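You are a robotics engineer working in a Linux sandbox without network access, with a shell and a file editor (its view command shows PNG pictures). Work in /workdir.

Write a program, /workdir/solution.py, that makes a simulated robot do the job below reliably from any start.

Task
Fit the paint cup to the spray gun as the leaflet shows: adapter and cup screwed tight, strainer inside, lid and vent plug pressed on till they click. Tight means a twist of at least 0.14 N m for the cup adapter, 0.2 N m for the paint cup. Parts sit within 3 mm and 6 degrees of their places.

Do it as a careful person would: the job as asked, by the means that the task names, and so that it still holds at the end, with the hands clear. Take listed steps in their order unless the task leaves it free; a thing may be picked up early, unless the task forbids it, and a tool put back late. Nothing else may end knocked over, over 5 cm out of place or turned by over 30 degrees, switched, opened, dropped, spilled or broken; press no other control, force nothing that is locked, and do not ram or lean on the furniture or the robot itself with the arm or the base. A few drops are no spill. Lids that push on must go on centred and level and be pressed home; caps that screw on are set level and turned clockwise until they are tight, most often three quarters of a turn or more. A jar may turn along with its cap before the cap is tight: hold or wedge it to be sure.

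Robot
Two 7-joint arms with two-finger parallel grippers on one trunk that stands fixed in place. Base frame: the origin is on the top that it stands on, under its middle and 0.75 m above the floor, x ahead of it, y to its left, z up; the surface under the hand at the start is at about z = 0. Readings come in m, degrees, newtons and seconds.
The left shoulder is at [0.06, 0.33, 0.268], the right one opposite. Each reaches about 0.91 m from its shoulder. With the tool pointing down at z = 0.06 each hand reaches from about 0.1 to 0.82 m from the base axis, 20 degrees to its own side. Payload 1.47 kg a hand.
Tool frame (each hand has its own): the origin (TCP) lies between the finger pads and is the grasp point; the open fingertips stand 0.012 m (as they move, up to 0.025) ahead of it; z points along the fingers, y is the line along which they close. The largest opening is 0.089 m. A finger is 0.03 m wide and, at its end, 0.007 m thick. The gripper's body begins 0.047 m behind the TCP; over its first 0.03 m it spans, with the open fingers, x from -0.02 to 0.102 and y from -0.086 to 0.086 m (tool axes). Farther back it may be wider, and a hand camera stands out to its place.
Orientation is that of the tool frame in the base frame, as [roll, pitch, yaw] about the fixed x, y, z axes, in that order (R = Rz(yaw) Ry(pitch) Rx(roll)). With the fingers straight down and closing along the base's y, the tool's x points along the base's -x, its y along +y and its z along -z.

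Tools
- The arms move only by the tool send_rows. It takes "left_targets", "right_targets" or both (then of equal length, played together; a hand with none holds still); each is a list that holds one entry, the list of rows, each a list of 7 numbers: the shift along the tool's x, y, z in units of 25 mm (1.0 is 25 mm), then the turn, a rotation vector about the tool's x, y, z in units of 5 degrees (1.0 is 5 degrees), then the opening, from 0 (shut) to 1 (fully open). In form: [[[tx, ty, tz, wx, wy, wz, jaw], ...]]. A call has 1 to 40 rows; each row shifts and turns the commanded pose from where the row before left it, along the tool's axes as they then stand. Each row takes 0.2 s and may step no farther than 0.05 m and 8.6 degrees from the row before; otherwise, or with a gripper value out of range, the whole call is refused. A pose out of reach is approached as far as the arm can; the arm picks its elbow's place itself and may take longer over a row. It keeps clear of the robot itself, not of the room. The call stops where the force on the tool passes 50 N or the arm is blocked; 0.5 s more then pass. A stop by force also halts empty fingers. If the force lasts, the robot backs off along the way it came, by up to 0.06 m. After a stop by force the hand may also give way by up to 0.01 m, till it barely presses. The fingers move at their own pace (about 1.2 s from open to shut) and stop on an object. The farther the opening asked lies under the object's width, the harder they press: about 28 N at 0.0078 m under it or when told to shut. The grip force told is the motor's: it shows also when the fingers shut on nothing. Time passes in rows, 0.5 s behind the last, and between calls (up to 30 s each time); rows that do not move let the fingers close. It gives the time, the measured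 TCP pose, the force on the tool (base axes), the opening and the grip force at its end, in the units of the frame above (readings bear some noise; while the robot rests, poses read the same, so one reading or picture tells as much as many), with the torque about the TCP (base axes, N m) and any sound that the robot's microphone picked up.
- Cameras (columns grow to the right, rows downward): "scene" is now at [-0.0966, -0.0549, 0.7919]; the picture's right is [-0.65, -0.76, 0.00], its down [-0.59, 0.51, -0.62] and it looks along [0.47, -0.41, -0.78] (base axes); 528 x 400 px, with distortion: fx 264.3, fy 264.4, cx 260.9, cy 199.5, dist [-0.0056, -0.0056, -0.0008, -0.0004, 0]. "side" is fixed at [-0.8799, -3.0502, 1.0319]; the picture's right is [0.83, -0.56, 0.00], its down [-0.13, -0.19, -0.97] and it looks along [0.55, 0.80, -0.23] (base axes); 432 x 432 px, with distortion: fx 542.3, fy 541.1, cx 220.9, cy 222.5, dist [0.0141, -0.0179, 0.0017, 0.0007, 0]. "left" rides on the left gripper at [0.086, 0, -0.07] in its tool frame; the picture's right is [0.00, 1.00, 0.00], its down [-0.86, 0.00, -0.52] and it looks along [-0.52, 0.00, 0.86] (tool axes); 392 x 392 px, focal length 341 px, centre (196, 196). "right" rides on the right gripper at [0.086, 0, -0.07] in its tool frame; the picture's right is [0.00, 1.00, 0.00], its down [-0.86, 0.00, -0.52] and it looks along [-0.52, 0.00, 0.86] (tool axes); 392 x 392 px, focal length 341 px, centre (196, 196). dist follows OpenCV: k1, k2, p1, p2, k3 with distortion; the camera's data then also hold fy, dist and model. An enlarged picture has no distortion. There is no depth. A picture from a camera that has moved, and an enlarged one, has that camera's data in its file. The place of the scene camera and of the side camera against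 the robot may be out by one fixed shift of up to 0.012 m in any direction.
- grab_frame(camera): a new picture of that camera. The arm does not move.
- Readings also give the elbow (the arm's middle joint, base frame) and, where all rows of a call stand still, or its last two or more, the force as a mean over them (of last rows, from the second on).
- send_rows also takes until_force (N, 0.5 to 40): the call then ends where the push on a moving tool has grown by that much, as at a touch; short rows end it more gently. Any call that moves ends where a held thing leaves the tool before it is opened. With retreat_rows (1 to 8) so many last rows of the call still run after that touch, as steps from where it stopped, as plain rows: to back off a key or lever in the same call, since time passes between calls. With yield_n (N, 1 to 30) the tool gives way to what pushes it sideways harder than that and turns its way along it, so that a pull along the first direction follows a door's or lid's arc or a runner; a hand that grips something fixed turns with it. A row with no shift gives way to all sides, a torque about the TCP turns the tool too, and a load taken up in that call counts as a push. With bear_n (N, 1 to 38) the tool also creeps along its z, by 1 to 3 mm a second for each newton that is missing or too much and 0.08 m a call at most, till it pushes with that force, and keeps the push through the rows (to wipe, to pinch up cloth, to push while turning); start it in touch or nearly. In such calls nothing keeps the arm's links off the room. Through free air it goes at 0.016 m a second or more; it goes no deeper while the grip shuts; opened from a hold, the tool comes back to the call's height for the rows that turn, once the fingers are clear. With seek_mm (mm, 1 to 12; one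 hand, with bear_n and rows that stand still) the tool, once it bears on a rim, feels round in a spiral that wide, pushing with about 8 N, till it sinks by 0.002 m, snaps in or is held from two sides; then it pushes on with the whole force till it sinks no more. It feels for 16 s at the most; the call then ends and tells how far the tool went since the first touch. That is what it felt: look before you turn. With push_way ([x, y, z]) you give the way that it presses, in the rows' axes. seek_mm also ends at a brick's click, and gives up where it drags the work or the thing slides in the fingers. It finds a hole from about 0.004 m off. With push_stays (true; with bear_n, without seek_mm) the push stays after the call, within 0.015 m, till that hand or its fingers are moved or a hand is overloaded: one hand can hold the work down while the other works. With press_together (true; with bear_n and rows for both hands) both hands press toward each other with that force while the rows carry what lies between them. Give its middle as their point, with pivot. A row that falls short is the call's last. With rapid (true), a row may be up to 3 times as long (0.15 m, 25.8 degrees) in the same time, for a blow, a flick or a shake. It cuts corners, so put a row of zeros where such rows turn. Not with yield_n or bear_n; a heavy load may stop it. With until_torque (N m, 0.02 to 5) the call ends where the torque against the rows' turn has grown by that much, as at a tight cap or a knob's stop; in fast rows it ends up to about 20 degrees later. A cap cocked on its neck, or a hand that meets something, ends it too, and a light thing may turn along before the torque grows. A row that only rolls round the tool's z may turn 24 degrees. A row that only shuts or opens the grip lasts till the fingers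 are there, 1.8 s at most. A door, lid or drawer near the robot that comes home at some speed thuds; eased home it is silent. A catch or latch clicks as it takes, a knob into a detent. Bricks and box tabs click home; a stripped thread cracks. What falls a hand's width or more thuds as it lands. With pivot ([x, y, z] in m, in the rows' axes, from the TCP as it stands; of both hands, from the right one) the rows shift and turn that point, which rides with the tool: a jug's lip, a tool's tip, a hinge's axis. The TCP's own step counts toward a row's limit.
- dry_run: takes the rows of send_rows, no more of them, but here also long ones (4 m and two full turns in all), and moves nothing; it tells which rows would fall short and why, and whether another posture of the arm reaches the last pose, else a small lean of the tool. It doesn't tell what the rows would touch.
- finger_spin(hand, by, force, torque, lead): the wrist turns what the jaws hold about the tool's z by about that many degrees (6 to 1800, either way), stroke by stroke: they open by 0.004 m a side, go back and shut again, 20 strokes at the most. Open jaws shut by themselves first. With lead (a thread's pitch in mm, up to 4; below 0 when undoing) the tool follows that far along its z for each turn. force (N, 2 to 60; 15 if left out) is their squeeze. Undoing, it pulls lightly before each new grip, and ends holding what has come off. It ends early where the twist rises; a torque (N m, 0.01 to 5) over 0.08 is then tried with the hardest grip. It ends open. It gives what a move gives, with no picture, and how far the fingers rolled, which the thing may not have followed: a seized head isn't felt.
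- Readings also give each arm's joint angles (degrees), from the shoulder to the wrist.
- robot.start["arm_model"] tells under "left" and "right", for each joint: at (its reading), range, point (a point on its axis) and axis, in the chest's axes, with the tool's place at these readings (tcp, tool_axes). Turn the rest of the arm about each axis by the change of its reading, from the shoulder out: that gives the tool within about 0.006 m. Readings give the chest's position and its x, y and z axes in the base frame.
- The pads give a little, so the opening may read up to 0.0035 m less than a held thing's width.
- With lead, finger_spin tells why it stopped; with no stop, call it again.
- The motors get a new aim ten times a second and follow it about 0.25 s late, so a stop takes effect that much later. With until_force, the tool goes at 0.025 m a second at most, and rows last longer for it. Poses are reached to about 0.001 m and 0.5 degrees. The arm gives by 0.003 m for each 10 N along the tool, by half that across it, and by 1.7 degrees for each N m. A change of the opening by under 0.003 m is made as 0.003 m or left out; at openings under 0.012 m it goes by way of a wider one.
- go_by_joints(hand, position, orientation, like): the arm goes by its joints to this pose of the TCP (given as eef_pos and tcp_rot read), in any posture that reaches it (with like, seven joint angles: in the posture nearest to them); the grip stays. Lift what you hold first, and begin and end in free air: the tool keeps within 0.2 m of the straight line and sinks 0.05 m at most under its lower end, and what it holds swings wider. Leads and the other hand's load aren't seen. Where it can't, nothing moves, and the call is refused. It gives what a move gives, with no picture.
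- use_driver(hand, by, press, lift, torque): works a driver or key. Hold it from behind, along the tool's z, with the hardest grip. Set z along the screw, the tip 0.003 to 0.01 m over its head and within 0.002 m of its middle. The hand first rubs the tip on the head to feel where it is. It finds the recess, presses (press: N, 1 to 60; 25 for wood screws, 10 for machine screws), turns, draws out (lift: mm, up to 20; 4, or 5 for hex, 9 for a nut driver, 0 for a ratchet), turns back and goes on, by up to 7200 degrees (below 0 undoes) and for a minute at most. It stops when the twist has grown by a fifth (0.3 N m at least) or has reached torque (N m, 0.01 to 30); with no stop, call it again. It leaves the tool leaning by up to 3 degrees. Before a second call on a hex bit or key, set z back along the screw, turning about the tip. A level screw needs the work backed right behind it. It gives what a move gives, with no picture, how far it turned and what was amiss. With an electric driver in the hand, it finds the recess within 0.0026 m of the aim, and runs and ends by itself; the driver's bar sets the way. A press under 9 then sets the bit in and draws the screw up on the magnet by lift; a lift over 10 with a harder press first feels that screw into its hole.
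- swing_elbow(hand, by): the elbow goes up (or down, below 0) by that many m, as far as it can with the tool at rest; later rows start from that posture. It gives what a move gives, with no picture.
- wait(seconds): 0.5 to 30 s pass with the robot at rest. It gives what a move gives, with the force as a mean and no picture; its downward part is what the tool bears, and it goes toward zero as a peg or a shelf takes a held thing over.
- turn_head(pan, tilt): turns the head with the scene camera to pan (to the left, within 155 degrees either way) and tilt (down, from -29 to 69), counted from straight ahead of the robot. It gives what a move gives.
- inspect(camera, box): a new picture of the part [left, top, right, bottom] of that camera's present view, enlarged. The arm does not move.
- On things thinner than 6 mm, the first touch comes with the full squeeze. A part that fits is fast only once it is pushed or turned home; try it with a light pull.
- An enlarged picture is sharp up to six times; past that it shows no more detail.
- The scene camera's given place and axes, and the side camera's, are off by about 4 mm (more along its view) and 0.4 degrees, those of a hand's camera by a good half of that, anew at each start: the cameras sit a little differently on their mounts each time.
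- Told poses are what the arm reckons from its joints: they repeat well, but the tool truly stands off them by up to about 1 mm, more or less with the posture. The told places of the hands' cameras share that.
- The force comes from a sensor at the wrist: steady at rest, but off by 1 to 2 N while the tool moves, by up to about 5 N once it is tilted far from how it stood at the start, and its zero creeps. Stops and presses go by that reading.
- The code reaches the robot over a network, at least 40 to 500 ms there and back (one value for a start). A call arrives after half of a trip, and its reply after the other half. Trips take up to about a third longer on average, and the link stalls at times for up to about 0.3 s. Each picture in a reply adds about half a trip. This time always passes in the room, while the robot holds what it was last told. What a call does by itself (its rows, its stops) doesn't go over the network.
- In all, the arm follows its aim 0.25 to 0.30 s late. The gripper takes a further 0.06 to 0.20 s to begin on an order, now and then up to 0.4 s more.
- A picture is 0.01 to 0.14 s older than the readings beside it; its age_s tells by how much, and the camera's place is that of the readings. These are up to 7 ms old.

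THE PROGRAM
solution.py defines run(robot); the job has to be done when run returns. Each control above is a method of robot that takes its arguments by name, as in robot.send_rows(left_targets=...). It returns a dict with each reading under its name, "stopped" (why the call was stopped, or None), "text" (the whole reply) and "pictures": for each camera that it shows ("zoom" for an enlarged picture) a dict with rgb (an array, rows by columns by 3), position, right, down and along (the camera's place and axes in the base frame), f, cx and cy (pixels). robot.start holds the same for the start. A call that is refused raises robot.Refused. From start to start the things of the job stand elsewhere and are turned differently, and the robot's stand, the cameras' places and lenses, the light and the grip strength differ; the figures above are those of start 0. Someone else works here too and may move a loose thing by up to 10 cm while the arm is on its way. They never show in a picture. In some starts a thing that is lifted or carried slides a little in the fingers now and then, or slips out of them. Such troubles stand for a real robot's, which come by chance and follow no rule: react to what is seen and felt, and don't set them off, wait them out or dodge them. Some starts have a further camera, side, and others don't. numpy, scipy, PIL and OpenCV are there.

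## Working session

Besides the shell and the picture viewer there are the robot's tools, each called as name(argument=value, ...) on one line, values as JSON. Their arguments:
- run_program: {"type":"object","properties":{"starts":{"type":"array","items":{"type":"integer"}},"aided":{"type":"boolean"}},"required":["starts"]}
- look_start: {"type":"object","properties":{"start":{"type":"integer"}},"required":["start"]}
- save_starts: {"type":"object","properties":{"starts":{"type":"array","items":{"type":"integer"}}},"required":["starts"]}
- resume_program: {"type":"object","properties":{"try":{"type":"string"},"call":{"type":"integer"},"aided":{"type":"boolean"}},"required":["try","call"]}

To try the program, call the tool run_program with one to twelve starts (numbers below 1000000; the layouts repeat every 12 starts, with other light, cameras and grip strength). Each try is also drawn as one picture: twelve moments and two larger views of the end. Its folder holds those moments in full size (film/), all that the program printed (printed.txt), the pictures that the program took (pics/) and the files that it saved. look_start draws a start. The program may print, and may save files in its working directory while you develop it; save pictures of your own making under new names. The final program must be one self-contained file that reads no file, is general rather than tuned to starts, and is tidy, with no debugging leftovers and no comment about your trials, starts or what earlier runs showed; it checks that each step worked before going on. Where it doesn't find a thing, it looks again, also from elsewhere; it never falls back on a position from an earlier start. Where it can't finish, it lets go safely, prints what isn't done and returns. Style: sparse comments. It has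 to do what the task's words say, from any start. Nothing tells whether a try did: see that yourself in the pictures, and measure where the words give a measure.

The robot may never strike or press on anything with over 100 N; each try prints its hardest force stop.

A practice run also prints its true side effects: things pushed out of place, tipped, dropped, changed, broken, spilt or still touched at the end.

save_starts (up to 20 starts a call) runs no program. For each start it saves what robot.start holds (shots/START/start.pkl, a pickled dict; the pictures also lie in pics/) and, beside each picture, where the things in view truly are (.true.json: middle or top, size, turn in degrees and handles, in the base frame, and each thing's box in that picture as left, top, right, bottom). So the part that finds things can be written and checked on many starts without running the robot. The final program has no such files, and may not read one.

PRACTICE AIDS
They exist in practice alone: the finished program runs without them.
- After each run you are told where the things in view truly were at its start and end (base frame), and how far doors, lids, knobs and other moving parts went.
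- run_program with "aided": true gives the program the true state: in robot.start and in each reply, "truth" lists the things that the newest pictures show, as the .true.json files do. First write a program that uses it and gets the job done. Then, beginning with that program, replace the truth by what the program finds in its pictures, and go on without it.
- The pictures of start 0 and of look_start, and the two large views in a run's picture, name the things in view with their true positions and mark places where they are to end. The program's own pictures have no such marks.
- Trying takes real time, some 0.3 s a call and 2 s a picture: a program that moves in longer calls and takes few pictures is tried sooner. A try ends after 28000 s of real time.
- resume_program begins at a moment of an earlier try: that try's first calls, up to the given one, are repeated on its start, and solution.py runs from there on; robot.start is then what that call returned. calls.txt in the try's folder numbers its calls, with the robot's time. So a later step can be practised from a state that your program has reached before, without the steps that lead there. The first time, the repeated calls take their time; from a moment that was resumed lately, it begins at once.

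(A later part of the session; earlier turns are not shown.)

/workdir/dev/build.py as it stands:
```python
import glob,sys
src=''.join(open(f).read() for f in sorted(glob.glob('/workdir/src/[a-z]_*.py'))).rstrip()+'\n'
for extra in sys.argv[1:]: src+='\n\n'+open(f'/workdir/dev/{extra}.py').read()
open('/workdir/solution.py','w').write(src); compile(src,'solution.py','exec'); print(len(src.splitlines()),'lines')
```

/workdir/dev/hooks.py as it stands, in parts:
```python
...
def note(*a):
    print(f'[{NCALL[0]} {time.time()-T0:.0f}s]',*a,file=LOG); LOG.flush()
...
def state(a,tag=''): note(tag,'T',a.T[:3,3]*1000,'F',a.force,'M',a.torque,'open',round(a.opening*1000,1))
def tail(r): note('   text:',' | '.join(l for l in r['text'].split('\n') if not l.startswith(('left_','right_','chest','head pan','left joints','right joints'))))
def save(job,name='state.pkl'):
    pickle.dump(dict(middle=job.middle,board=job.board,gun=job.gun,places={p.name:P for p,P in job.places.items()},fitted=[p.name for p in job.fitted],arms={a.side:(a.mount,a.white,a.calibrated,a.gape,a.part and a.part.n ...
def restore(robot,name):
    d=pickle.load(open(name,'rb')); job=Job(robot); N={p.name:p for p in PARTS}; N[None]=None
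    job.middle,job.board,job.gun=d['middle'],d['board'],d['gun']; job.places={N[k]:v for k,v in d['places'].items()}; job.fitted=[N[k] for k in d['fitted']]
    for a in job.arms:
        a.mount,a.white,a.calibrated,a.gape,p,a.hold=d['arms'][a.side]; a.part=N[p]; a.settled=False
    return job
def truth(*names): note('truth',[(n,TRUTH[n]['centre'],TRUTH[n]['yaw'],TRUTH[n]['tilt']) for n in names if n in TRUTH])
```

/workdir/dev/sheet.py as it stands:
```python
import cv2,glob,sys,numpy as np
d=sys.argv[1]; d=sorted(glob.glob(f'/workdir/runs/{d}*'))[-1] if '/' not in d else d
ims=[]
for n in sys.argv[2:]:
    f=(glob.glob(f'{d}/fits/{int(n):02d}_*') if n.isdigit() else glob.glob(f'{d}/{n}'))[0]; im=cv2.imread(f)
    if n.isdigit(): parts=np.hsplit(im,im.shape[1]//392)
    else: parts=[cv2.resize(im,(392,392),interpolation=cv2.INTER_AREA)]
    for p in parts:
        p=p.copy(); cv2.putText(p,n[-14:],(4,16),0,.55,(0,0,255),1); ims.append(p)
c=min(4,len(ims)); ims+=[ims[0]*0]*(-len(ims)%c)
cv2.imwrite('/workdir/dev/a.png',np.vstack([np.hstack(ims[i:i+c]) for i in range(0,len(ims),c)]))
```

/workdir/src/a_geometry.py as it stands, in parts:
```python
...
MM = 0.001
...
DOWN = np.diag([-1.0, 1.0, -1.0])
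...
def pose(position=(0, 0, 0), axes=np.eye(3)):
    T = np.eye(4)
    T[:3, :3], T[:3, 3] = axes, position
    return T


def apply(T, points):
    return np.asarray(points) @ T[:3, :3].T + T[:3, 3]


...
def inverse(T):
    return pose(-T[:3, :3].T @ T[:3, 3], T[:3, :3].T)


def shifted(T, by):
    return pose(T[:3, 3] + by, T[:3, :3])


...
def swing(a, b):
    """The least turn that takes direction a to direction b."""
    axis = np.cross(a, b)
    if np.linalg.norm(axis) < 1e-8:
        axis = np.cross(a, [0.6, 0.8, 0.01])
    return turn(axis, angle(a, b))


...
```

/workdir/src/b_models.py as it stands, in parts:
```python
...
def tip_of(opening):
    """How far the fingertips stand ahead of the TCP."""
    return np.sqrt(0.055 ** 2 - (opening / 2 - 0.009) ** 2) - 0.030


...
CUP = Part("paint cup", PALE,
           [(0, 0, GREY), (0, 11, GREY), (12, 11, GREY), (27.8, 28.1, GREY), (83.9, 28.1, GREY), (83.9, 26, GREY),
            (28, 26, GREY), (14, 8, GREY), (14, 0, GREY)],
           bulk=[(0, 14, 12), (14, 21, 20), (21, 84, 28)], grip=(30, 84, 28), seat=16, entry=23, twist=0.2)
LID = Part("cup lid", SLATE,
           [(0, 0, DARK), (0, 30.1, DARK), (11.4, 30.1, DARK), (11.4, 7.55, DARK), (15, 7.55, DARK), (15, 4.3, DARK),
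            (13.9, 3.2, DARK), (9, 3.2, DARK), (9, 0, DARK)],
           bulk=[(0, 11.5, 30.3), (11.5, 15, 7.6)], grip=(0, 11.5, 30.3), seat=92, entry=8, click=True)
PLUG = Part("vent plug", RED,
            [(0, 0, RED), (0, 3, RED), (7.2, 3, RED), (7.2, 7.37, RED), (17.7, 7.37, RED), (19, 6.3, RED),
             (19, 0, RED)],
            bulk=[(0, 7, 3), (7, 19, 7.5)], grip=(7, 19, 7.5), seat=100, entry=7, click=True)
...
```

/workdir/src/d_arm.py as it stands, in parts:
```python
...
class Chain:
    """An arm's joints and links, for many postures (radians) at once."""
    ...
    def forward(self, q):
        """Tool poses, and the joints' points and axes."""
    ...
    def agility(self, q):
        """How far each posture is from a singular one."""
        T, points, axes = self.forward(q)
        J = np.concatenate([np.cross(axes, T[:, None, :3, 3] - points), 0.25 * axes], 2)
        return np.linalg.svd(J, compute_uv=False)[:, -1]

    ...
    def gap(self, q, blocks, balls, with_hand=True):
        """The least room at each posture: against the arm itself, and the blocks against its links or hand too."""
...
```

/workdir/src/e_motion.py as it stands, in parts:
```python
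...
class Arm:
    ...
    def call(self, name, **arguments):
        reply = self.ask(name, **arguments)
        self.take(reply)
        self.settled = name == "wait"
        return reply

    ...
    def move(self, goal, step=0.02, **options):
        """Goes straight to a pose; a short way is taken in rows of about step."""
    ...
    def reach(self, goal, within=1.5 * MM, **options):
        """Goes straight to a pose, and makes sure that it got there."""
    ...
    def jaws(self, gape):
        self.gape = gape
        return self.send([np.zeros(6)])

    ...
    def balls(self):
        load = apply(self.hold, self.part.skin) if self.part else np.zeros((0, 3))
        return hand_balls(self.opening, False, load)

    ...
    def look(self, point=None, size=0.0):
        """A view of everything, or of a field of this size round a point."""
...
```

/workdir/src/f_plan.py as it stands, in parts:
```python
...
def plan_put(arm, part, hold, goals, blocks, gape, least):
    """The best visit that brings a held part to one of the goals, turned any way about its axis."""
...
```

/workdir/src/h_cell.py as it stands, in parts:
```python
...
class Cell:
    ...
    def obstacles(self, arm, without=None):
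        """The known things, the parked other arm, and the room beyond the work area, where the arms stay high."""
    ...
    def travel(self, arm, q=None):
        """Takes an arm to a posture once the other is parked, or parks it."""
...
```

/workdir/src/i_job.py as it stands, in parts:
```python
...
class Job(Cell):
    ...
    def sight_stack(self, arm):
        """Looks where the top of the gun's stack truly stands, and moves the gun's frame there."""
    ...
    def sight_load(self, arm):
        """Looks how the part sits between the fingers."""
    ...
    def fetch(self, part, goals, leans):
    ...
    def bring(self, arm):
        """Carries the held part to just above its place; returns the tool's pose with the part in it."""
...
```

resume_program(try="014_start6", call=190, aided=true)

```text
start 6: the program ran to its end; ended at 424 s after 34 calls; force stops 0; side effects: none; picture: runs/015_start6/film.png
truly, at the start (base frame, m): spray gun middle [0.326, -0.292, 0.098], turned 150.0 degrees; paint strainer middle [0.249, -0.163, 0.025], turned -134.0 degrees; cup adapter middle [0.3, -0.183, 0.027], turned -86.0 degrees; paint cup middle [0.34, -0.574, 0.028], turned 95.0 degrees; cup lid middle [0.183, -0.409, 0.016], turned -149.0 degrees; vent plug middle [0.194, -0.268, 0.02], turned -86.0 degrees; webcam middle [0.351, 0.108, 0.044], turned 90.0 degrees; desk calendar middle [0.565, 0.095, 0.064], turned 94.0 degrees
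truly, at the end (base frame, m): spray gun middle [0.326, -0.291, 0.098], turned 150.0 degrees; cup adapter middle [0.339, -0.298, 0.185], turned -160.0 degrees; paint cup middle [0.339, -0.298, 0.235], turned -149.0 degrees; vent plug middle [0.194, -0.267, 0.02], turned -86.0 degrees; spray gun board middle [0.263, -0.313, 0.015], turned -86.0 degrees; purple tape roll middle [0.511, -0.432, 0.023], turned 90.0 degrees; spray gun leaflet middle [0.648, -0.25, 0.133], turned -90.0 degrees; computer monitor middle [0.499, 0.569, 0.213], turned -80.0 degrees
```

```bash
cd /workdir && cat runs/015_start6/log.txt | cut -c1-420; ls runs/015_start6/pics
```

```text
[4 64s] above T [ 336.9 -308.1  264. ] F [-1.1  2.7 -1.5] M [ 0.17 -0.02 -0.28] open 54.1
[4 64s] goal [ 337.19 -307.65  237.34]
[5 66s] send_rows stopped: stopped in row 10 (right hand): the force on the tool changed by as much as was asked; the commanded pose now lies on the row's line, as far along as the tool got
[5 66s] down 2 T [ 337.2 -308.2  249.7] F [-1.5  2.1 -1.1] M [ 0.1  -0.01 -0.32] open 54.1
[5 66s]    bottom over inlet [-0.29  0.55 28.34]
[5 66s]    text: time: 313.4 | stopped in row 10 (right hand): the force on the tool changed by as much as was asked; the commanded pose now lies on the row's line, as far along as the tool got
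[6 68s] send_rows stopped: stopped in row 3 (right hand): the force on the tool changed by as much as was asked; the commanded pose now lies on the row's line, as far along as the tool got
[6 68s] down 4 T [ 336.8 -308.6  248.9] F [-1.5  2.4 -1. ] M [ 0.06  0.01 -0.31] open 54.1
[6 68s]    bottom over inlet [-0.12  1.02 27.56]
[6 68s]    text: time: 314.7 | stopped in row 3 (right hand): the force on the tool changed by as much as was asked; the commanded pose now lies on the row's line, as far along as the tool got
[6 68s] saved s6.pkl
[8 71s] truth [('paint cup', [0.339, -0.302, 0.242], 91.0, 5), ('spray gun', [0.326, -0.291, 0.098], 150.0, 0), ('paint strainer', [0.339, -0.299, 0.199], -57.0, 0)]
[11 73s] truth [('paint cup', [0.339, -0.299, 0.239], 91.0, 0), ('spray gun', [0.326, -0.291, 0.098], 150.0, 0)]
[14 75s] truth [('paint cup', [0.339, -0.299, 0.239], 91.0, 0), ('spray gun', [0.326, -0.291, 0.098], 150.0, 0)]
[14 75s] Visit(cost=np.float64(0.24699978611400758), arm=<<run_path>.Arm object at 0x7f7442e89550>, T=array([[ 0.71, -0.71, -0.  ,  0.34],
       [-0.71, -0.71, -0.  , -0.3 ],
       [ 0.  ,  0.  , -1.  ,  0.28],
       [ 0.  ,  0.  ,  0.  ,  1.  ]]), far=array([[ 0.71, -0.71, -0.  ,  0.34],
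       [-0.71, -0.71, -0.  , -0.3 ],
       [ 0.  ,  0.  , -1.  ,  0.34],
       [ 0.  ,  0.  ,  0.  ,  1.  ]]), q=array([ 0.14, -0.67, -0.01,  2.31, -0.01,  1.51,  0.91]))
[14 75s] route 3 0.1s
[21 81s] truth [('paint cup', [0.339, -0.299, 0.239], 91.0, 0), ('spray gun', [0.326, -0.291, 0.098], 150.0, 0)]
[22 83s] around T [ 339.4 -299.1  279.5] F [ 0.   0.4 -0.7] M [-0.06  0.01 -0.01] open 75.2
[22 83s] saved s7.pkl
[23 109s] spun T [ 339.5 -298.4  278.7] F [0.2 0.4 0. ] M [-0.06  0.05  0.  ] open 68.3
[23 109s]    text: time: 354.4 | fingers rolled: 240.0 | strokes: 3
[25 110s] truth [('paint cup', [0.339, -0.299, 0.238], -149.0, 0), ('spray gun', [0.326, -0.291, 0.098], 150.0, 0), ('cup adapter', [0.339, -0.299, 0.185], -160.0, 0)]
[26 137s] spun T [ 338.8 -298.5  277.8] F [ 0.2  0.7 -0.2] M [-0.11  0.04 -0.01] open 67.6
[26 137s]    text: time: 374.5 | fingers rolled: 240.0 | strokes: 3
[28 138s] truth [('paint cup', [0.339, -0.298, 0.237], -29.0, 0), ('spray gun', [0.326, -0.291, 0.098], 150.0, 0), ('cup adapter', [0.339, -0.298, 0.185], -160.0, 0)]
[29 160s] spun T [ 339.2 -297.8  276.9] F [ 0.1  0.5 -0.3] M [-0.08  0.04  0.  ] open 68.3
[29 160s]    text: time: 393.8 | fingers rolled: 240.0 | strokes: 2
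[31 162s] truth [('paint cup', [0.339, -0.298, 0.236], 91.0, 0), ('spray gun', [0.326, -0.291, 0.098], 150.0, 0), ('cup adapter', [0.339, -0.298, 0.185], -160.0, 0)]
[32 193s] spun T [ 339.6 -298.6  276.5] F [ 0.   0.8 -0.5] M [-0.13  0.01  0.  ] open 68.3
[32 193s]    text: time: 422.6 | fingers rolled: 240.0 | strokes: 3
[34 194s] truth [('paint cup', [0.339, -0.298, 0.235], -149.0, 0), ('spray gun', [0.326, -0.291, 0.098], 150.0, 0), ('cup adapter', [0.339, -0.298, 0.185], -160.0, 0)]
[34 194s] saved s8.pkl
[34 194s] end
225_zoom.json
225_zoom.png
233_right.json
233_right.png
236_right.json
236_right.png
240_right.json
240_right.png
247_right.json
247_right.png
252_right.json
252_right.png
256_right.json
256_right.png
260_right.json
260_right.png
264_right.json
264_right.png
```

View /workdir/runs/015_start6/film.png

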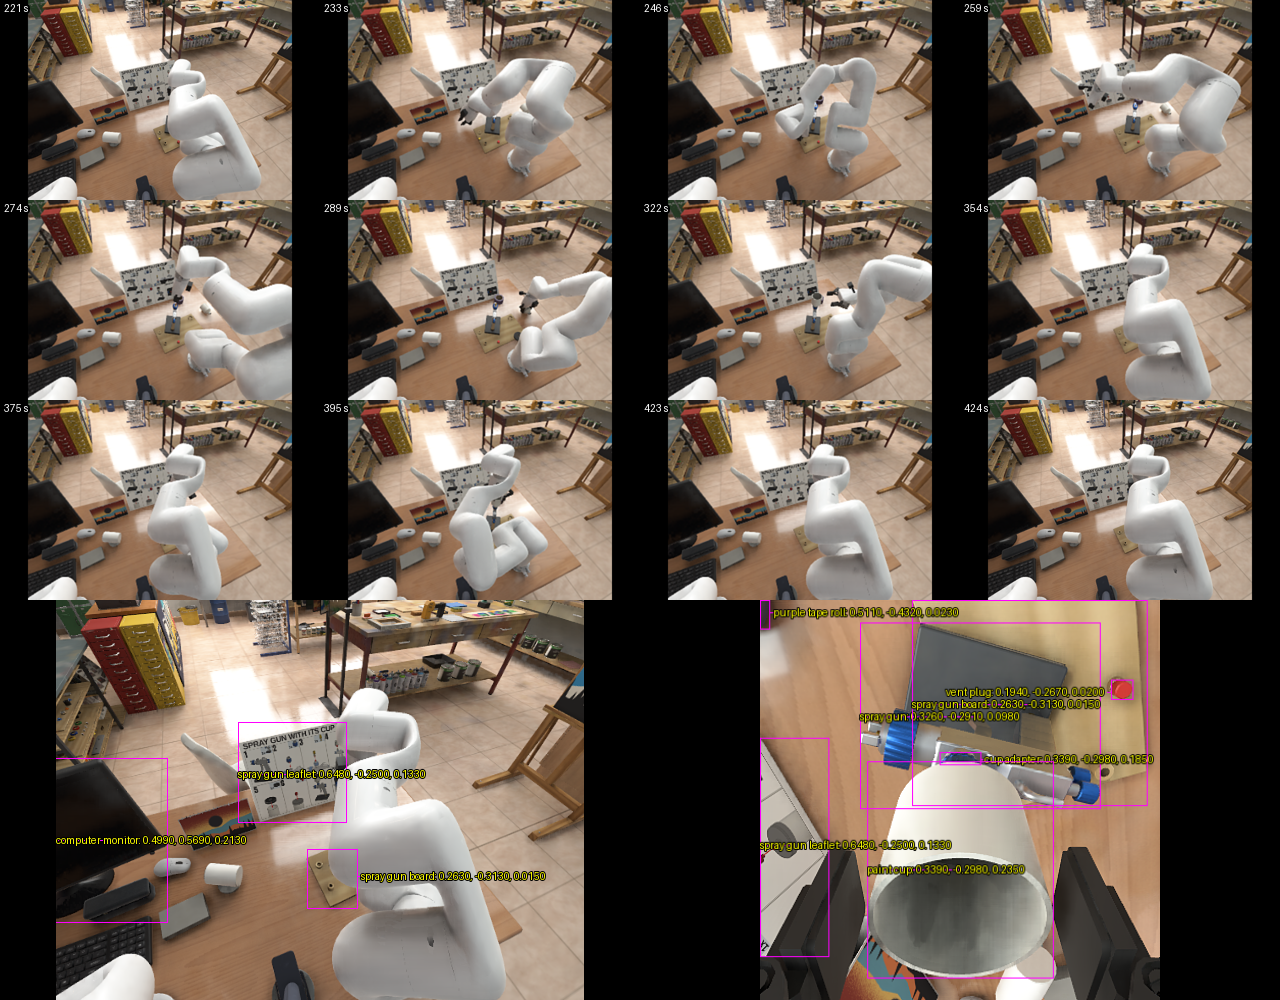

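```bash
cd /workdir && python - <<'EOF'
import cv2,numpy as np,glob
fs=['runs/014_start6/fits/09_load.jpg']+sorted(glob.glob('runs/015_start6/pics/*.png'))[1:4]
ims=[cv2.resize(cv2.imread(f),(392,392)) for f in fs]
cv2.imwrite('dev/a.png',np.hstack(ims))
EOF
tail -12 runs/015_start6/calls.txt | cut -c1-150; sed -n 1,60p runs/015_start6/full.txt | grep -v joint | cut -c1-160 | grep -v left_ | head -50
```

```text
213 354.4 s finger_spin
214 355.6 s wait
215 355.8 s grab_frame
216 374.5 s finger_spin
217 375.8 s wait
218 375.9 s grab_frame
219 393.8 s finger_spin
220 395.0 s wait
221 395.1 s grab_frame
222 422.6 s finger_spin
223 423.8 s wait
224 424.0 s grab_frame
--- 1 wait {'seconds': 0.6}
time: 307.9
right_eef_pos: [0.3378, -0.3072, 0.3059]
right_tcp_rot: [172.5, -89.9, 83.2]
right_ft_force: [-1.5, 2.5, -1.4]
right_mean force: [-1.58, 2.55, -1.34]
right_torque: [0.15, -0.02, -0.32]
right_opening: 0.0541
right_grasp_force: 22.9
right_elbow: [-0.001, -0.352, 0.5591]
chest position: [0.0001, -0.0002, 0.2681]
chest axes: [[1.0, 0.0, 0.0], [0.0, 1.0, 0.0], [0.0, 0.0, 1.0]]
head pan, tilt: [-20.9, 48.2]
--- 2 send_rows {'right_targets': (3, array([-41.56,  -0.49,  -0.51,   0.  ,   0.  ,   0.  ]), 0.0)}
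time: 309.1
right_eef_pos: [0.3371, -0.3081, 0.2641]
right_tcp_rot: [-179.7, -89.9, 75.5]
right_ft_force: [-1.5, 2.6, -1.7]
right_torque: [0.19, -0.02, -0.32]
right_opening: 0.0541
right_grasp_force: 22.5
right_elbow: [0.043, -0.3611, 0.5639]
chest position: [0.0001, -0.0002, 0.2681]
chest axes: [[1.0, 0.0, 0.0], [0.0, 1.0, 0.0], [0.0, 0.0, 1.0]]
head pan, tilt: [-20.9, 48.2]
--- 3 send_rows {'right_targets': (1, array([ 0.24, -0.02,  0.46, -0.1 ,  0.  , -0.01]), 0.0)}
time: 310.0
right_eef_pos: [0.3374, -0.3071, 0.2643]
right_tcp_rot: [171.6, -89.9, 84.2]
right_ft_force: [-1.2, 2.8, -1.6]
right_torque: [0.18, -0.03, -0.29]
right_opening: 0.0541
```

View /workdir/dev/a.png

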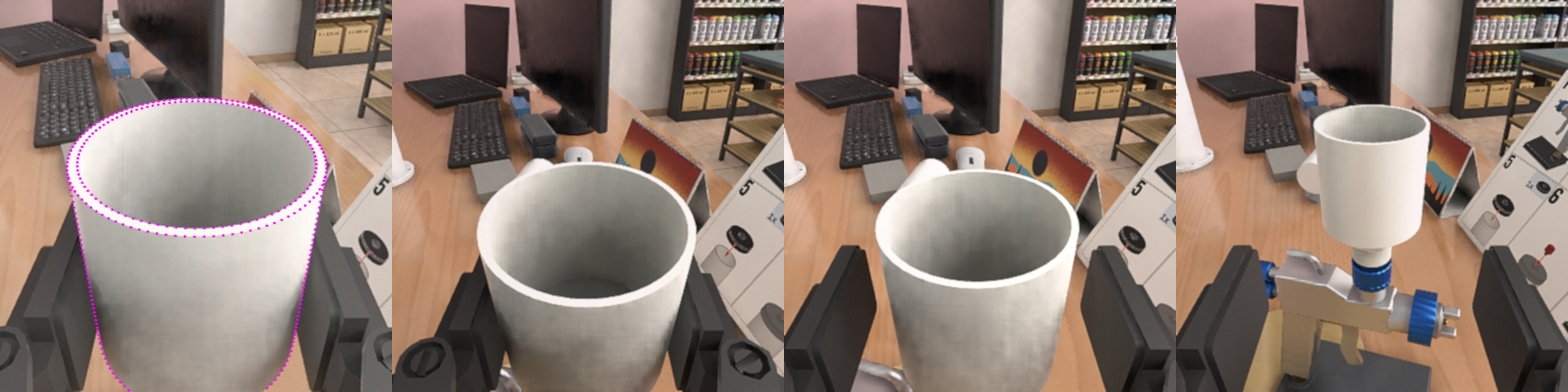

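```bash
cd /workdir
cat > dev/x5.py <<'EOF'
def rel(job,arm): return (inverse(job.gun)@arm.T@arm.hold)[:3,3]*1000
def down(job,arm,T,part,forces):
    arm.reach(shifted(T,(part.entry+0.004)*Z),within=0.5*MM); state(arm,'above'); note('goal',T[:3,3]*1000)
    for f in forces:
        r=arm.move(shifted(T,-0.012*Z),step=0.002,until_force=f); state(arm,f'down {f}'); note('   bottom over inlet',rel(job,arm)); tail(r)
def press(job,arm,part,gape,top):
    arm.reach(shifted(arm.T,0.03*Z)); arm.jaws(gape)
    T=pose(apply(job.gun,(part.seat+top+tip_of(gape))*Z),arm.T[:3,:3]); note('goal',T[:3,3]*1000)
    arm.reach(shifted(T,0.012*Z))
    for f in (3,10,20,30,40):
        r=arm.move(shifted(T,-0.012*Z),step=0.002,until_force=f); state(arm,f'press {f}'); tail(r); note([k for k in r if not k.startswith(('left','right'))])
    arm.reach(shifted(T,0.03*Z)); arm.jaws(0.08); arm.look(apply(job.gun,0.095*Z),0.09); truth(part.name,'paint cup','spray gun')
def run(robot):
    job=restore(robot,'/workdir/runs/015_start6/s8.pkl'); arm=job.arms[0]; arm.gape=arm.opening
    for k in range(2):
        r=arm.call('finger_spin',hand=arm.side,by=480,lead=1.5,torque=0.3,force=15); state(arm,'spun'); tail(r)
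        arm.look(); truth('paint cup','spray gun','cup adapter')
        if r['stopped']: break
    job.places[CUP]=job.seat(CUP)
    arm.reach(shifted(arm.T,0.06*Z)); job.sight_stack(arm); save(job,'s9.pkl')
    arm=job.fetch(LID,[job.seat(LID)],{0:0}); 
    put = plan_put(arm, LID, arm.hold, [job.seat(LID)], job.obstacles(arm), LID.width + 0.01, 0.06)
    job.travel(arm,put.q); job.sight_load(arm); job.sight_stack(arm)
    P, seat = arm.T @ arm.hold, job.seat(LID)
    T=pose(seat[:3, 3], swing(P[:3, 2], seat[:3, 2]) @ P[:3, :3]) @ inverse(arm.hold)
    save(job,'s10.pkl')
    down(job,arm,T,LID,[2,4]); arm.look(); truth('cup lid','paint cup')
    arm.jaws(0.075); arm.part=None; job.fitted.append(LID); job.places[LID]=job.seat(LID); arm.look(); truth('cup lid','paint cup')
    press(job,arm,LID,0.026,0.0114); job.sight_stack(arm); save(job,'s11.pkl')
    arm=job.fetch(PLUG,[job.seat(PLUG)],{0:0}); T=job.bring(arm); save(job,'s12.pkl')
    down(job,arm,T,PLUG,[2,4]); arm.look(); truth('vent plug','cup lid')
    arm.jaws(0.03); arm.part=None; job.fitted.append(PLUG); job.places[PLUG]=job.seat(PLUG); arm.look(); truth('vent plug')
    press(job,arm,PLUG,0.0,0.019); save(job,'s13.pkl')
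EOF
python dev/build.py x5 hooks
```

```text
1413 lines
```

resume_program(try="015_start6", call=224, aided=true)

```text
start 6: the program ran to its end; ended at 562 s after 95 calls; force stops 0; side effects: gun vent is still touched; picture: runs/016_start6/film.png
truly, at the start (base frame, m): spray gun middle [0.326, -0.292, 0.098], turned 150.0 degrees; paint strainer middle [0.249, -0.163, 0.025], turned -134.0 degrees; cup adapter middle [0.3, -0.183, 0.027], turned -86.0 degrees; paint cup middle [0.34, -0.574, 0.028], turned 95.0 degrees; cup lid middle [0.183, -0.409, 0.016], turned -149.0 degrees; vent plug middle [0.194, -0.268, 0.02], turned -86.0 degrees; webcam middle [0.351, 0.108, 0.044], turned 90.0 degrees; desk calendar middle [0.565, 0.095, 0.064], turned 94.0 degrees
truly, at the end (base frame, m): spray gun middle [0.326, -0.29, 0.098], turned 149.0 degrees; cup adapter middle [0.339, -0.298, 0.185], turned -163.0 degrees; paint cup middle [0.339, -0.298, 0.234], turned 88.0 degrees; cup lid middle [0.339, -0.298, 0.275], turned -16.0 degrees; vent plug middle [0.438, -0.107, 0.357], turned -60.0 degrees; spray gun leaflet middle [0.648, -0.25, 0.133], turned -90.0 degrees; webcam middle [0.351, 0.108, 0.044], turned 90.0 degrees; computer monitor middle [0.499, 0.569, 0.213], turned -80.0 degrees; desk calendar middle [0.565, 0.095, 0.064], turned 94.0 degrees; spray gun board middle [0.263, -0.313, 0.015], turned -86.0 degrees
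       like=np.degrees(q).tolist())
  File "solution.py", line 667, in call
    reply = self.ask(name, **arguments)
  File "solution.py", line 664, in ask
    raise Trouble(f"{name} was refused: {refusal}") from None
<run_path>.Trouble: go_by_joints was refused: it found no way there; nothing moved
```

```bash
cd /workdir && cat runs/016_start6/log.txt | cut -c1-330 | grep -v '^ *File\|^    \|~~'; python dev/sheet.py 016 1 2 3 4 5 6 7 8
```

```text
[1 154s] finger_spin stopped: the twist at the wrist rose to the torque asked for
[1 154s] spun T [ 339.3 -298.9  276.1] F [-0.2  0.8  0. ] M [-0.12 -0.01  0.  ] open 68.3
[1 154s]    text: time: 439.7 | fingers rolled: 85.0 | strokes: 3 | stopped: the twist at the wrist rose to the torque asked for
[3 155s] truth [('paint cup', [0.339, -0.298, 0.234], 88.0, 0), ('spray gun', [0.326, -0.291, 0.098], 149.0, 0), ('cup adapter', [0.339, -0.298, 0.185], -163.0, 0)]
[6 158s] fit 1 stack share 0.65 [0.65] [ 338.31 -298.13  176.08] z[-0.  0.  1.] moved [-0.99  0.55 -0.12] [-0.08 -0.   -0.  ]
[6 158s] saved s9.pkl
[6 160s] grasp (np.float64(4.43), 'right', (0, 150), array([-0.  ,  0.  , 23.96]), 75, 'pick', np.float64(1.89), '[ 182.68 -408.61   32.03] z[ 0.  0. -1.]', array([  31.,  -34.,  -44.,  165.,  147.,  -46., -133.]), 'put', np.float64(1.18), '[ 338.31 -297.99  292.04] z[ 0.  0. -1.]') 2.3s
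[7 162s] route 7 0.2s
[17 169s] joint miss [ 1.44 -0.8   0.01  1.37 -6.65 -0.83  6.98]
[23 173s] fit 2 hover share 0.82 [0.82] [ 183.57 -408.29    7.97] z[-0. -0.  1.] moved [ 0.88  0.3  -0.09] [ 0.15 -0.12 -0.  ]
[32 182s] fit 3 load share 0.80 [0.8] [ 183.11 -408.8    66.98] z[ 0.01 -0.01  1.  ] moved [-0.26 -0.03  0.19] [-0.08 -0.33 -0.  ]
[32 182s] route 5 0.1s
[42 196s] fit 4 load share 0.81 [0.81] [ 338.54 -299.37  328.71] z[-0.01 -0.01  1.  ] moved [-0.84  0.05 -0.64] [-0.25  0.05 -0.  ]
[43 197s] fit 5 stack share 0.68 [0.68] [ 338.51 -298.5   176.54] z[-0.  0.  1.] moved [ 0.15 -0.47  0.46] [-0.04 -0.06  0.  ]
[43 197s] saved s10.pkl
[46 200s] above T [ 338.8 -298.2  303.6] F [ 0.3  0.2 -0.6] M [-0.03  0.06  0.  ] open 60.0
[46 200s] goal [ 338.26 -297.63  292.23]
[47 203s] send_rows stopped: stopped in row 9 (right hand): the force on the tool changed by as much as was asked; the commanded pose now lies on the row's line, as far along as the tool got
[47 203s] down 2 T [ 338.6 -297.9  291.8] F [-0.1  0.7  0.8] M [-0.12  0.04 -0.01] open 60.0
[47 203s]    bottom over inlet [-0.44  0.04 91.57]
[47 203s]    text: time: 497.2 | stopped in row 9 (right hand): the force on the tool changed by as much as was asked; the commanded pose now lies on the row's line, as far along as the tool got
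[48 205s] send_rows stopped: stopped in row 3 (right hand): the force on the tool changed by as much as was asked; the commanded pose now lies on the row's line, as far along as the tool got
[48 205s] down 4 T [ 339.1 -297.9  291.7] F [0.  0.7 0.7] M [-0.13  0.03 -0.01] open 60.0
[48 205s]    bottom over inlet [-0.84 -0.17 91.47]
[48 205s]    text: time: 498.6 | stopped in row 3 (right hand): the force on the tool changed by as much as was asked; the commanded pose now lies on the row's line, as far along as the tool got
[50 208s] truth [('cup lid', [0.339, -0.298, 0.276], -17.0, 0), ('paint cup', [0.339, -0.298, 0.234], 88.0, 0)]
[53 210s] truth [('cup lid', [0.339, -0.298, 0.276], -16.0, 0), ('paint cup', [0.339, -0.298, 0.234], 88.0, 0)]
[55 211s] goal [ 338.41 -298.43  304.8 ]
[57 214s] send_rows stopped: stopped in row 9 (right hand): the force on the tool changed by as much as was asked; the commanded pose now lies on the row's line, as far along as the tool got
[57 214s] press 3 T [ 338.9 -298.4  305.8] F [0.3 0.3 0.4] M [-0.07  0.06  0.  ] open 25.5
[57 214s]    text: time: 508.6 | stopped in row 9 (right hand): the force on the tool changed by as much as was asked; the commanded pose now lies on the row's line, as far along as the tool got
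[57 214s] ['stopped', 'text', 'time', 'chest position', 'chest axes', 'head pan, tilt', 'stopped in row 9 (right hand)', 'truth', 'pictures']
[58 217s] send_rows stopped: stopped in row 5 (right hand): the force on the tool changed by as much as was asked; the commanded pose now lies on the row's line, as far along as the tool got
[58 217s] press 10 T [ 339.3 -298.1  305.7] F [0.  0.6 1.4] M [-0.16  0.04  0.  ] open 25.5
[58 217s]    text: time: 510.2 | stopped in row 5 (right hand): the force on the tool changed by as much as was asked; the commanded pose now lies on the row's line, as far along as the tool got
[58 217s] ['stopped', 'text', 'time', 'chest position', 'chest axes', 'head pan, tilt', 'stopped in row 5 (right hand)', 'truth', 'pictures']
[59 221s] send_rows heard snap
[59 221s] press 20 T [ 338.9 -298.2  304. ] F [-1.8 -1.2 19.6] M [-0.3   0.14  0.01] open 26.5
[59 221s]    text: time: 512.3 | heard: snap
[59 221s] ['stopped', 'text', 'time', 'chest position', 'chest axes', 'head pan, tilt', 'heard', 'truth', 'pictures']
[60 226s] press 30 T [ 340.6 -298.   304. ] F [-4.2 -3.1 39.9] M [-0.39  0.41  0.04] open 25.3
[60 226s]    text: time: 515.1
[60 226s] ['stopped', 'text', 'time', 'chest position', 'chest axes', 'head pan, tilt', 'truth', 'pictures']
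[61 229s] send_rows stopped: stopped in row 1 (right hand): the held thing left the tool; the commanded pose is now the measured one
[61 229s] press 40 T [ 341.1 -297.8  304.8] F [-0.2  0.9  2.8] M [-0.17  0.03 -0.02] open 20.7
[61 229s]    text: time: 516.5 | stopped in row 1 (right hand): the held thing left the tool; the commanded pose is now the measured one
[61 229s] ['stopped', 'text', 'time', 'chest position', 'chest axes', 'head pan, tilt', 'stopped in row 1 (right hand)', 'truth', 'pictures']
[66 232s] truth [('cup lid', [0.339, -0.298, 0.275], -16.0, 0), ('paint cup', [0.339, -0.298, 0.234], 88.0, 0), ('spray gun', [0.326, -0.29, 0.098], 149.0, 0)]
[67 232s] fit 6 stack share 0.85 [0.85] [ 339.1  -296.96  175.5 ] z[ 0.   -0.01  1.  ] moved [ 0.81  0.91 -1.04] [ 0.32  0.07 -0.  ]
[67 232s] saved s11.pkl
[67 234s] grasp (np.float64(4.22), 'right', (0, 75), array([-0.  ,  0.  , 35.48]), 29, 'pick', np.float64(2.44), '[ 194.27 -267.84   45.7 ] z[-0.  0. -1.]', array([ 76., -39., -31., 157., 158., -59., -13.]), 'put', np.float64(0.87), '[ 339.23 -297.56  310.98] z[ 0.  0. -1.]') 1.0s
[68 238s] route 5 2.8s
[81 250s] fit 7 hover share 0.84 [0.84] [ 194.34 -267.57   10.6 ] z[-0.01  0.    1.  ] moved [0.13 0.25 0.38] [-0.14 -0.6  -0.  ]
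[90 258s] fit 8 load share 0.73 [0.73] [ 194.58 -266.73  129.67] z[ 0.01 -0.01  1.  ] moved [-0.1  -0.02  0.83] [-0.06 -0.12 -0.  ]
[90 258s] route 5 0.4s
[92 262s] REFUSED go_by_joints it found no way there; nothing moved
[92 262s] follow TROUBLE go_by_joints was refused: it found no way there; nothing moved
[92 262s] REFUSED go_by_joints it found no way there; nothing moved
[92 262s] follow TROUBLE go_by_joints was refused: it found no way there; nothing moved
[92 262s] REFUSED go_by_joints it found no way there; nothing moved
[92 262s] follow TROUBLE go_by_joints was refused: it found no way there; nothing moved
[92 262s] Traceback (most recent call last):
<run_path>.Trouble: go_by_joints was refused: it found no way there; nothing moved

[92 262s] end
```

View /workdir/dev/a.png

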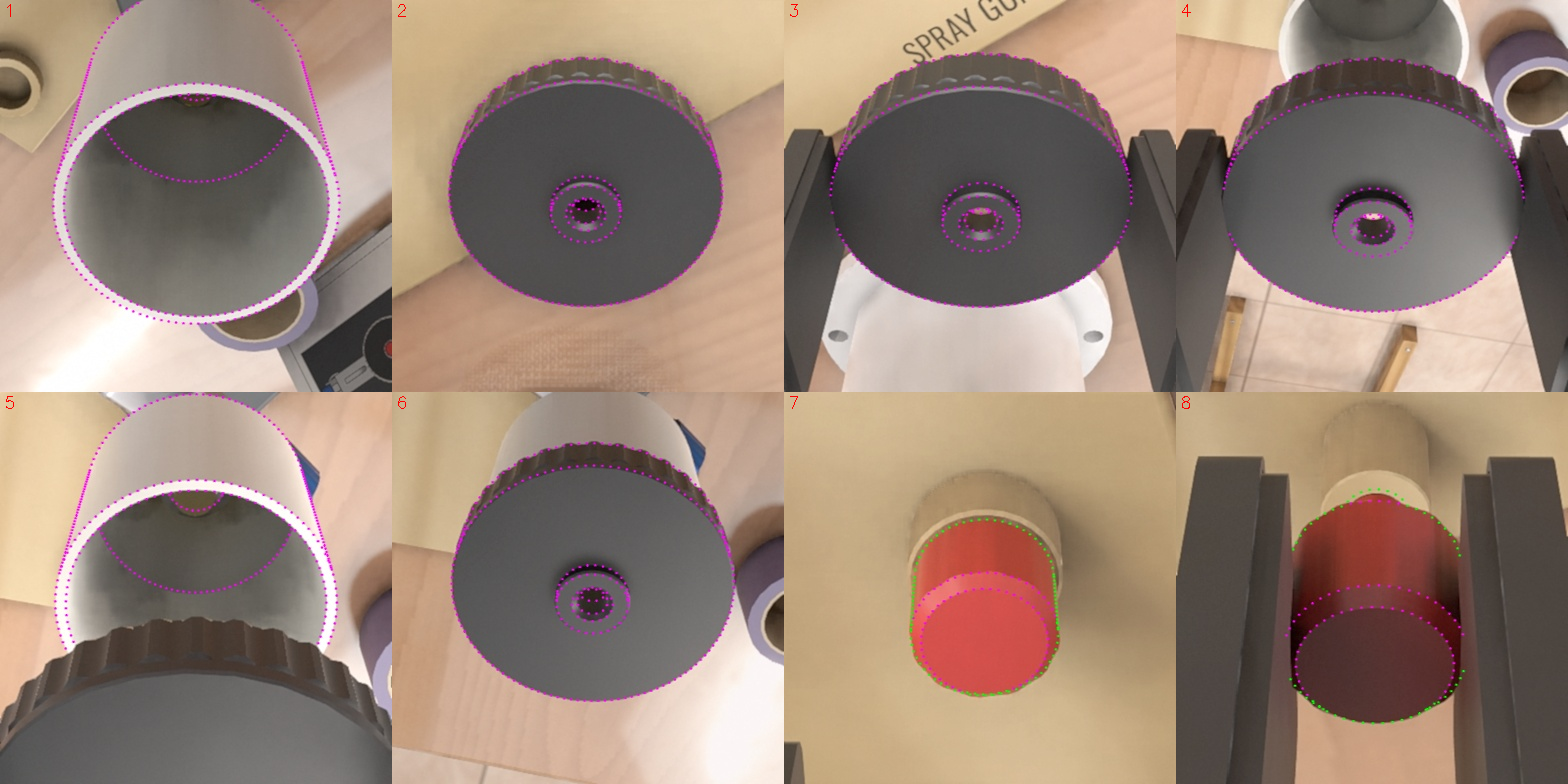

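```bash
cd /workdir
grep -n '^---' runs/016_start6/full.txt | tail -32 | cut -c1-260; tail -14 runs/016_start6/full.txt | cut -c1-200; grep -c . runs/016_start6/calls.txt; tail -30 runs/016_start6/calls.txt | tr '\n' ';'; grep -h REFUSED runs/*/log.txt | sort | uniq -c
```

```text
1164:--- 61 send_rows {'right_targets': (6, array([ 0.02, -2.19, 11.21,  0.6 , -0.1 ,  0.  ]), 0.293), 'until_force': 40}
1187:--- 62 send_rows {'right_targets': (2, array([  0.36,  -2.9 , -29.98,   0.3 ,   0.1 ,  -0.  ]), 0.293)}
1209:--- 63 send_rows {'right_targets': (1, array([ 0.5 ,  0.77, -1.19,  0.5 , -0.1 ,  0.  ]), 0.293)}
1231:--- 64 send_rows {'right_targets': (1, array([0., 0., 0., 0., 0., 0.]), 0.902)}
1255:--- 65 wait {'seconds': 0.6}
1278:--- 66 inspect {'camera': 'right', 'box': [100, 112, 290, 302]}
1280:--- 67 inspect {'camera': 'right', 'box': [102, 119, 288, 305]}
1282:--- 68 send_rows {'right_targets': (1, array([0., 0., 0., 0., 0., 0.]), 0.327)}
1306:--- 69 go_by_joints {'hand': 'right', 'position': [0.3762508978339454, -0.147560232136292, 0.37398698678748726], 'orientation': [174.00036435324765, -34.3830085732029, 90.59668002080694], 'like': [33.766337807033814, -38.07023922669689, -15.84336532363928
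1327:--- 70 go_by_joints {'hand': 'right', 'position': [0.419908680770982, -0.07816554592100403, 0.43698512593796], 'orientation': [-149.6898850354311, -58.30408703345284, 38.889974635869045], 'like': [42.032675614067635, -36.740478453393784, -18.4867306472785
1348:--- 71 go_by_joints {'hand': 'right', 'position': [0.4926038294237155, -0.10567665860898495, 0.46311038390922055], 'orientation': [-111.2545232356588, -48.09313660919707, -24.92959776997921], 'like': [52.53171219061105, -35.37269052034078, -20.02512224578
1369:--- 72 go_by_joints {'hand': 'right', 'position': [0.4906605637093147, -0.17702807058685388, 0.38921160381578523], 'orientation': [-117.7403137123812, -23.081290902055944, -54.20997258199224], 'like': [63.03074876715446, -34.00490258728778, -21.5635138442
1390:--- 73 go_by_joints {'hand': 'right', 'position': [0.425680054443105, -0.1261622573682855, 0.3867603499109442], 'orientation': [-121.03453618435562, 3.647102797675983, -59.69984772424391], 'like': [74.68070122642325, -37.42210824233832, -20.98524964170304
1411:--- 74 go_by_joints {'hand': 'right', 'position': [0.3319157536437495, -0.08073106503143107, 0.38194057209084054], 'orientation': [-135.18417684361614, 27.379012689561264, -66.80587536445569], 'like': [86.33065368569206, -40.83931389738886, -20.4069854391
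1432:--- 75 go_by_joints {'hand': 'right', 'position': [0.21259458542396553, -0.05743931898088386, 0.38899211968262093], 'orientation': [-163.86385857849243, 41.56139802977764, -83.02203794300496], 'like': [97.98060614496084, -44.25651955243941, -19.8287212365
1453:--- 76 go_by_joints {'hand': 'right', 'position': [0.23465549753914094, -0.1531811641471717, 0.25797958133121335], 'orientation': [-171.4612796030564, 20.2413597740266, -95.84594475907136], 'like': [86.77396576961192, -41.415316038128594, -25.493846673769
1474:--- 77 go_by_joints {'hand': 'right', 'position': [0.19427363839675893, -0.2678437573482457, 0.16569760763538888], 'orientation': [179.72267975146468, 0.010450339928839982, -105.00021474053139], 'like': [75.567325394263, -38.57411252381778, -31.1589721110
1495:--- 78 send_rows {'right_targets': (4, array([-0.41, -1.51, 79.29,  0.12, -0.11, -0.  ]), 0.327), 'until_force': 10}
1517:--- 79 send_rows {'right_targets': (1, array([ 0.48,  1.65,  1.31,  0.02, -0.11,  0.1 ]), 0.327), 'until_force': 10}
1539:--- 80 wait {'seconds': 0.6}
1562:--- 81 inspect {'camera': 'right', 'box': [149, 158, 235, 244]}
1564:--- 82 send_rows {'right_targets': (2, array([ 0.7 , -0.6 , 25.12,  0.65, -0.07,  0.07]), 0.327)}
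1586:--- 83 send_rows {'right_targets': (1, array([-0.66,  0.14, -0.27,  0.14,  0.37,  0.  ]), 0.327)}
1608:--- 84 send_rows {'right_targets': (1, array([ 0.  ,  0.27, -0.58, -0.06, -0.13,  0.  ]), 0.327)}
1630:--- 85 send_rows {'right_targets': (4, array([ 0.23,  0.52, 15.32, -0.06, -0.13,  0.  ]), 0.327), 'until_force': 6}
1652:--- 86 send_rows {'right_targets': (1, array([0., 0., 0., 0., 0., 0.]), 0.0)}
1676:--- 87 send_rows {'right_targets': (4, array([ -0.39,  -0.51, -30.17,  -0.16,   0.37,   0.  ]), 0.0)}
1698:--- 88 send_rows {'right_targets': (5, array([ -0.04,  -0.89, -89.4 ,  -0.68,  -0.01,   0.  ]), 0.0)}
1720:--- 89 wait {'seconds': 0.6}
1743:--- 90 inspect {'camera': 'right', 'box': [150, 216, 238, 304]}
1745:--- 91 go_by_joints {'hand': 'right', 'position': [0.2316717928909166, -0.15162098631483728, 0.2772523393214883], 'orientation': [-173.3465770679431, 11.80061705438101, -88.45020441190997], 'like': [76.8911588180708, -30.03440579229335, -21.82054071971097
1766:--- 92 go_by_joints {'hand': 'right', 'position': [0.42091682335903097, -0.11933783244519672, 0.372061677964756], 'orientation': [-126.41580513980671, 23.781062245363913, -71.14456570569531], 'like': [69.44920600164696, -35.16048721312769, -20.33309868393
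left_grasp_force: 0.1
left_joint angles: [-17.5, -39.9, 0.2, 100.0, 0.1, 120.1, -90.0]
left_elbow: [-0.081, 0.2851, 0.526]
right_eef_pos: [0.4206, -0.1196, 0.3717]
right_tcp_rot: [-126.5, 23.6, -71.2]
right_ft_force: [-0.5, 3.1, -1.1]
right_torque: [-0.17, -0.13, -0.34]
right_opening: 0.0147
right_grasp_force: 27.6
right_joint angles: [70.4, -35.4, -20.7, 133.4, 132.7, -29.8, -18.7]
right_elbow: [0.0341, -0.4581, 0.535]
chest position: [0.0001, -0.0002, 0.2681]
chest axes: [[1.0, -0.0001, 0.0], [0.0001, 1.0, 0.0], [0.0, 0.0, 1.0]]
head pan, tilt: [-20.9, 48.2]
316
287 518.5 s send_rows;288 520.4 s send_rows;289 521.6 s wait;290 521.7 s inspect;291 522.0 s inspect;292 524.8 s send_rows;293 529.1 s go_by_joints;294 530.6 s go_by_joints;295 532.3 s go_by_joints;296 533.9 s go_by_joints;297 535.1 s go_by_joints;298 536.3 s go_by_joints;299 537.5 s go_by_joints;300 539.4 s go_by_joints;301 540.6 s go_by_joints;302 544.4 s send_rows;303 545.3 s send_rows;304 546.5 s wait;305 546.7 s inspect;306 547.9 s send_rows;307 548.8 s send_rows;308 549.7 s send_rows;309 551.1 s send_rows;310 552.6 s send_rows;311 554.2 s send_rows;312 555.9 s send_rows;313 557.1 s wait;314 557.3 s inspect;315 560.0 s go_by_joints;316 561.6 s go_by_joints;      3 [92 262s] REFUSED go_by_joints it found no way there; nothing moved
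```

```bash
cd /workdir && cat > dev/x6.py <<'EOF'
def hop(arm,q):
    T=arm.chain.forward(q)[0][0]; q0=arm.q.copy()
    try:
        arm.call("go_by_joints", hand=arm.side, position=T[:3, 3].tolist(), orientation=Rotation.from_matrix(T[:3, :3]).as_euler("xyz", degrees=True).tolist(), like=np.degrees(q).tolist())
        note('OK ',np.degrees(q).round(),'miss',np.degrees(arm.q-q).round(),T[:3,3]); return True
    except Trouble as e:
        note('NO ',np.degrees(q).round(),T[:3,3],'agil',arm.chain.agility(q)); return False
def run(robot):
    job=restore(robot,'/workdir/runs/016_start6/s11.pkl'); arm=job.arms[0]; arm.part=PLUG; arm.hold=pose([0,0,0.0347],DOWN); arm.gape=0; del job.places[PLUG]
    q0=arm.q.copy()
    put=plan_put(arm,PLUG,arm.hold,[job.seat(PLUG)],job.obstacles(arm),0.025,0.052); note(np.degrees(put.q))
    goals=[np.radians(g) for g in ([8,-38,0,125,0,85,50],[8,-38,0,125,100,-60,0],[8,-38,0,125,170,-80,-120],[30,-38,-20,125,130,40,-20])]+[put.q]
    for g in goals:
        for L in (0.45,0.3,0.15):
            q=q0+(g-q0)*min(1,L/(np.abs(g-q0)@Chain.LEVERS))
            if arm.chain.gap(q,job.obstacles(arm),arm.balls())[0]<0.01: note('skip'); continue
            if hop(arm,q): hop(arm,q0); break
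    save(job,'s.pkl')
EOF
python dev/build.py x6 hooks
```

```text
1398 lines
```

resume_program(try="016_start6", call=316, aided=true)

```text
start 6: the program ran to its end; ended at 577 s after 11 calls; force stops 1, the hardest at 53 N; side effects: gun vent is still touched; picture: runs/017_start6/film.png
truly, at the start (base frame, m): spray gun middle [0.326, -0.292, 0.098], turned 150.0 degrees; paint strainer middle [0.249, -0.163, 0.025], turned -134.0 degrees; cup adapter middle [0.3, -0.183, 0.027], turned -86.0 degrees; paint cup middle [0.34, -0.574, 0.028], turned 95.0 degrees; cup lid middle [0.183, -0.409, 0.016], turned -149.0 degrees; vent plug middle [0.194, -0.268, 0.02], turned -86.0 degrees; webcam middle [0.351, 0.108, 0.044], turned 90.0 degrees; desk calendar middle [0.565, 0.095, 0.064], turned 94.0 degrees
truly, at the end (base frame, m): spray gun middle [0.326, -0.29, 0.098], turned 149.0 degrees; cup adapter middle [0.339, -0.298, 0.185], turned -163.0 degrees; paint cup middle [0.339, -0.298, 0.234], turned 88.0 degrees; cup lid middle [0.339, -0.298, 0.275], turned -14.0 degrees; vent plug middle [0.439, -0.105, 0.357], turned -63.0 degrees; spray gun leaflet middle [0.648, -0.25, 0.133], turned -90.0 degrees; webcam middle [0.351, 0.108, 0.044], turned 90.0 degrees; computer monitor middle [0.499, 0.569, 0.213], turned -80.0 degrees; desk calendar middle [0.565, 0.095, 0.064], turned 94.0 degrees; spray gun board middle [0.263, -0.313, 0.015], turned -86.0 degrees
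```

```bash
cd /workdir && cat runs/017_start6/log.txt | cut -c1-230 | grep -v '^ *File\|^    \|~~'
```

```text
[0 113s] [ 32.35 -39.59 -16.19 125.95 -10.25  92.46  64.29]
[1 115s] OK  [ 56. -36. -16. 131. 103.  -4.  -4.] miss [-3.  0.  2.  0. -1.  2.  2.] [ 0.49 -0.11  0.51]
[1 115s] REFUSED go_by_joints it found no way there; nothing moved
[1 115s] NO  [ 70. -35. -21. 133. 133. -30. -19.] [ 0.42 -0.12  0.37] agil [0.06]
[2 117s] OK  [ 45. -36. -12. 130. 120. -42. -11.] miss [ 0. -0. -0. -0.  0. -0. -0.] [ 0.47 -0.31  0.45]
[3 118s] OK  [ 70. -35. -21. 133. 133. -30. -19.] miss [ 0. -0. -0.  0. -1. -0.  1.] [ 0.42 -0.12  0.37]
[4 119s] OK  [ 50. -36. -14. 130. 145. -46. -53.] miss [ 2. -0. -1. -0. -1. -1.  1.] [ 0.4  -0.25  0.36]
[5 121s] OK  [ 70. -35. -21. 133. 133. -30. -19.] miss [ 1. -0. -0.  0. -2. -0.  2.] [ 0.42 -0.12  0.37]
[6 122s] OK  [ 48. -37. -20. 129. 131.   9. -20.] miss [-3.  1.  2.  1. -1.  1.  3.] [ 0.51 -0.16  0.54]
[7 123s] OK  [ 70. -35. -21. 133. 133. -30. -19.] miss [-0.  0.  0.  0. -1.  0.  1.] [ 0.42 -0.12  0.37]
[7 124s] REFUSED go_by_joints it found no way there; nothing moved
[7 124s] NO  [ 61. -36. -20. 131.  97.   1.   2.] [ 0.48 -0.09  0.52] agil [0.02]
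[8 125s] OK  [ 64. -36. -20. 132. 109.  -9.  -5.] miss [-2.  0.  2.  1. -2.  1.  3.] [ 0.48 -0.1   0.48]
[9 126s] OK  [ 70. -35. -21. 133. 133. -30. -19.] miss [ 1. -0. -1.  0. -1. -0.  1.] [ 0.42 -0.12  0.37]
[9 126s] saved s.pkl
[9 126s] end
```

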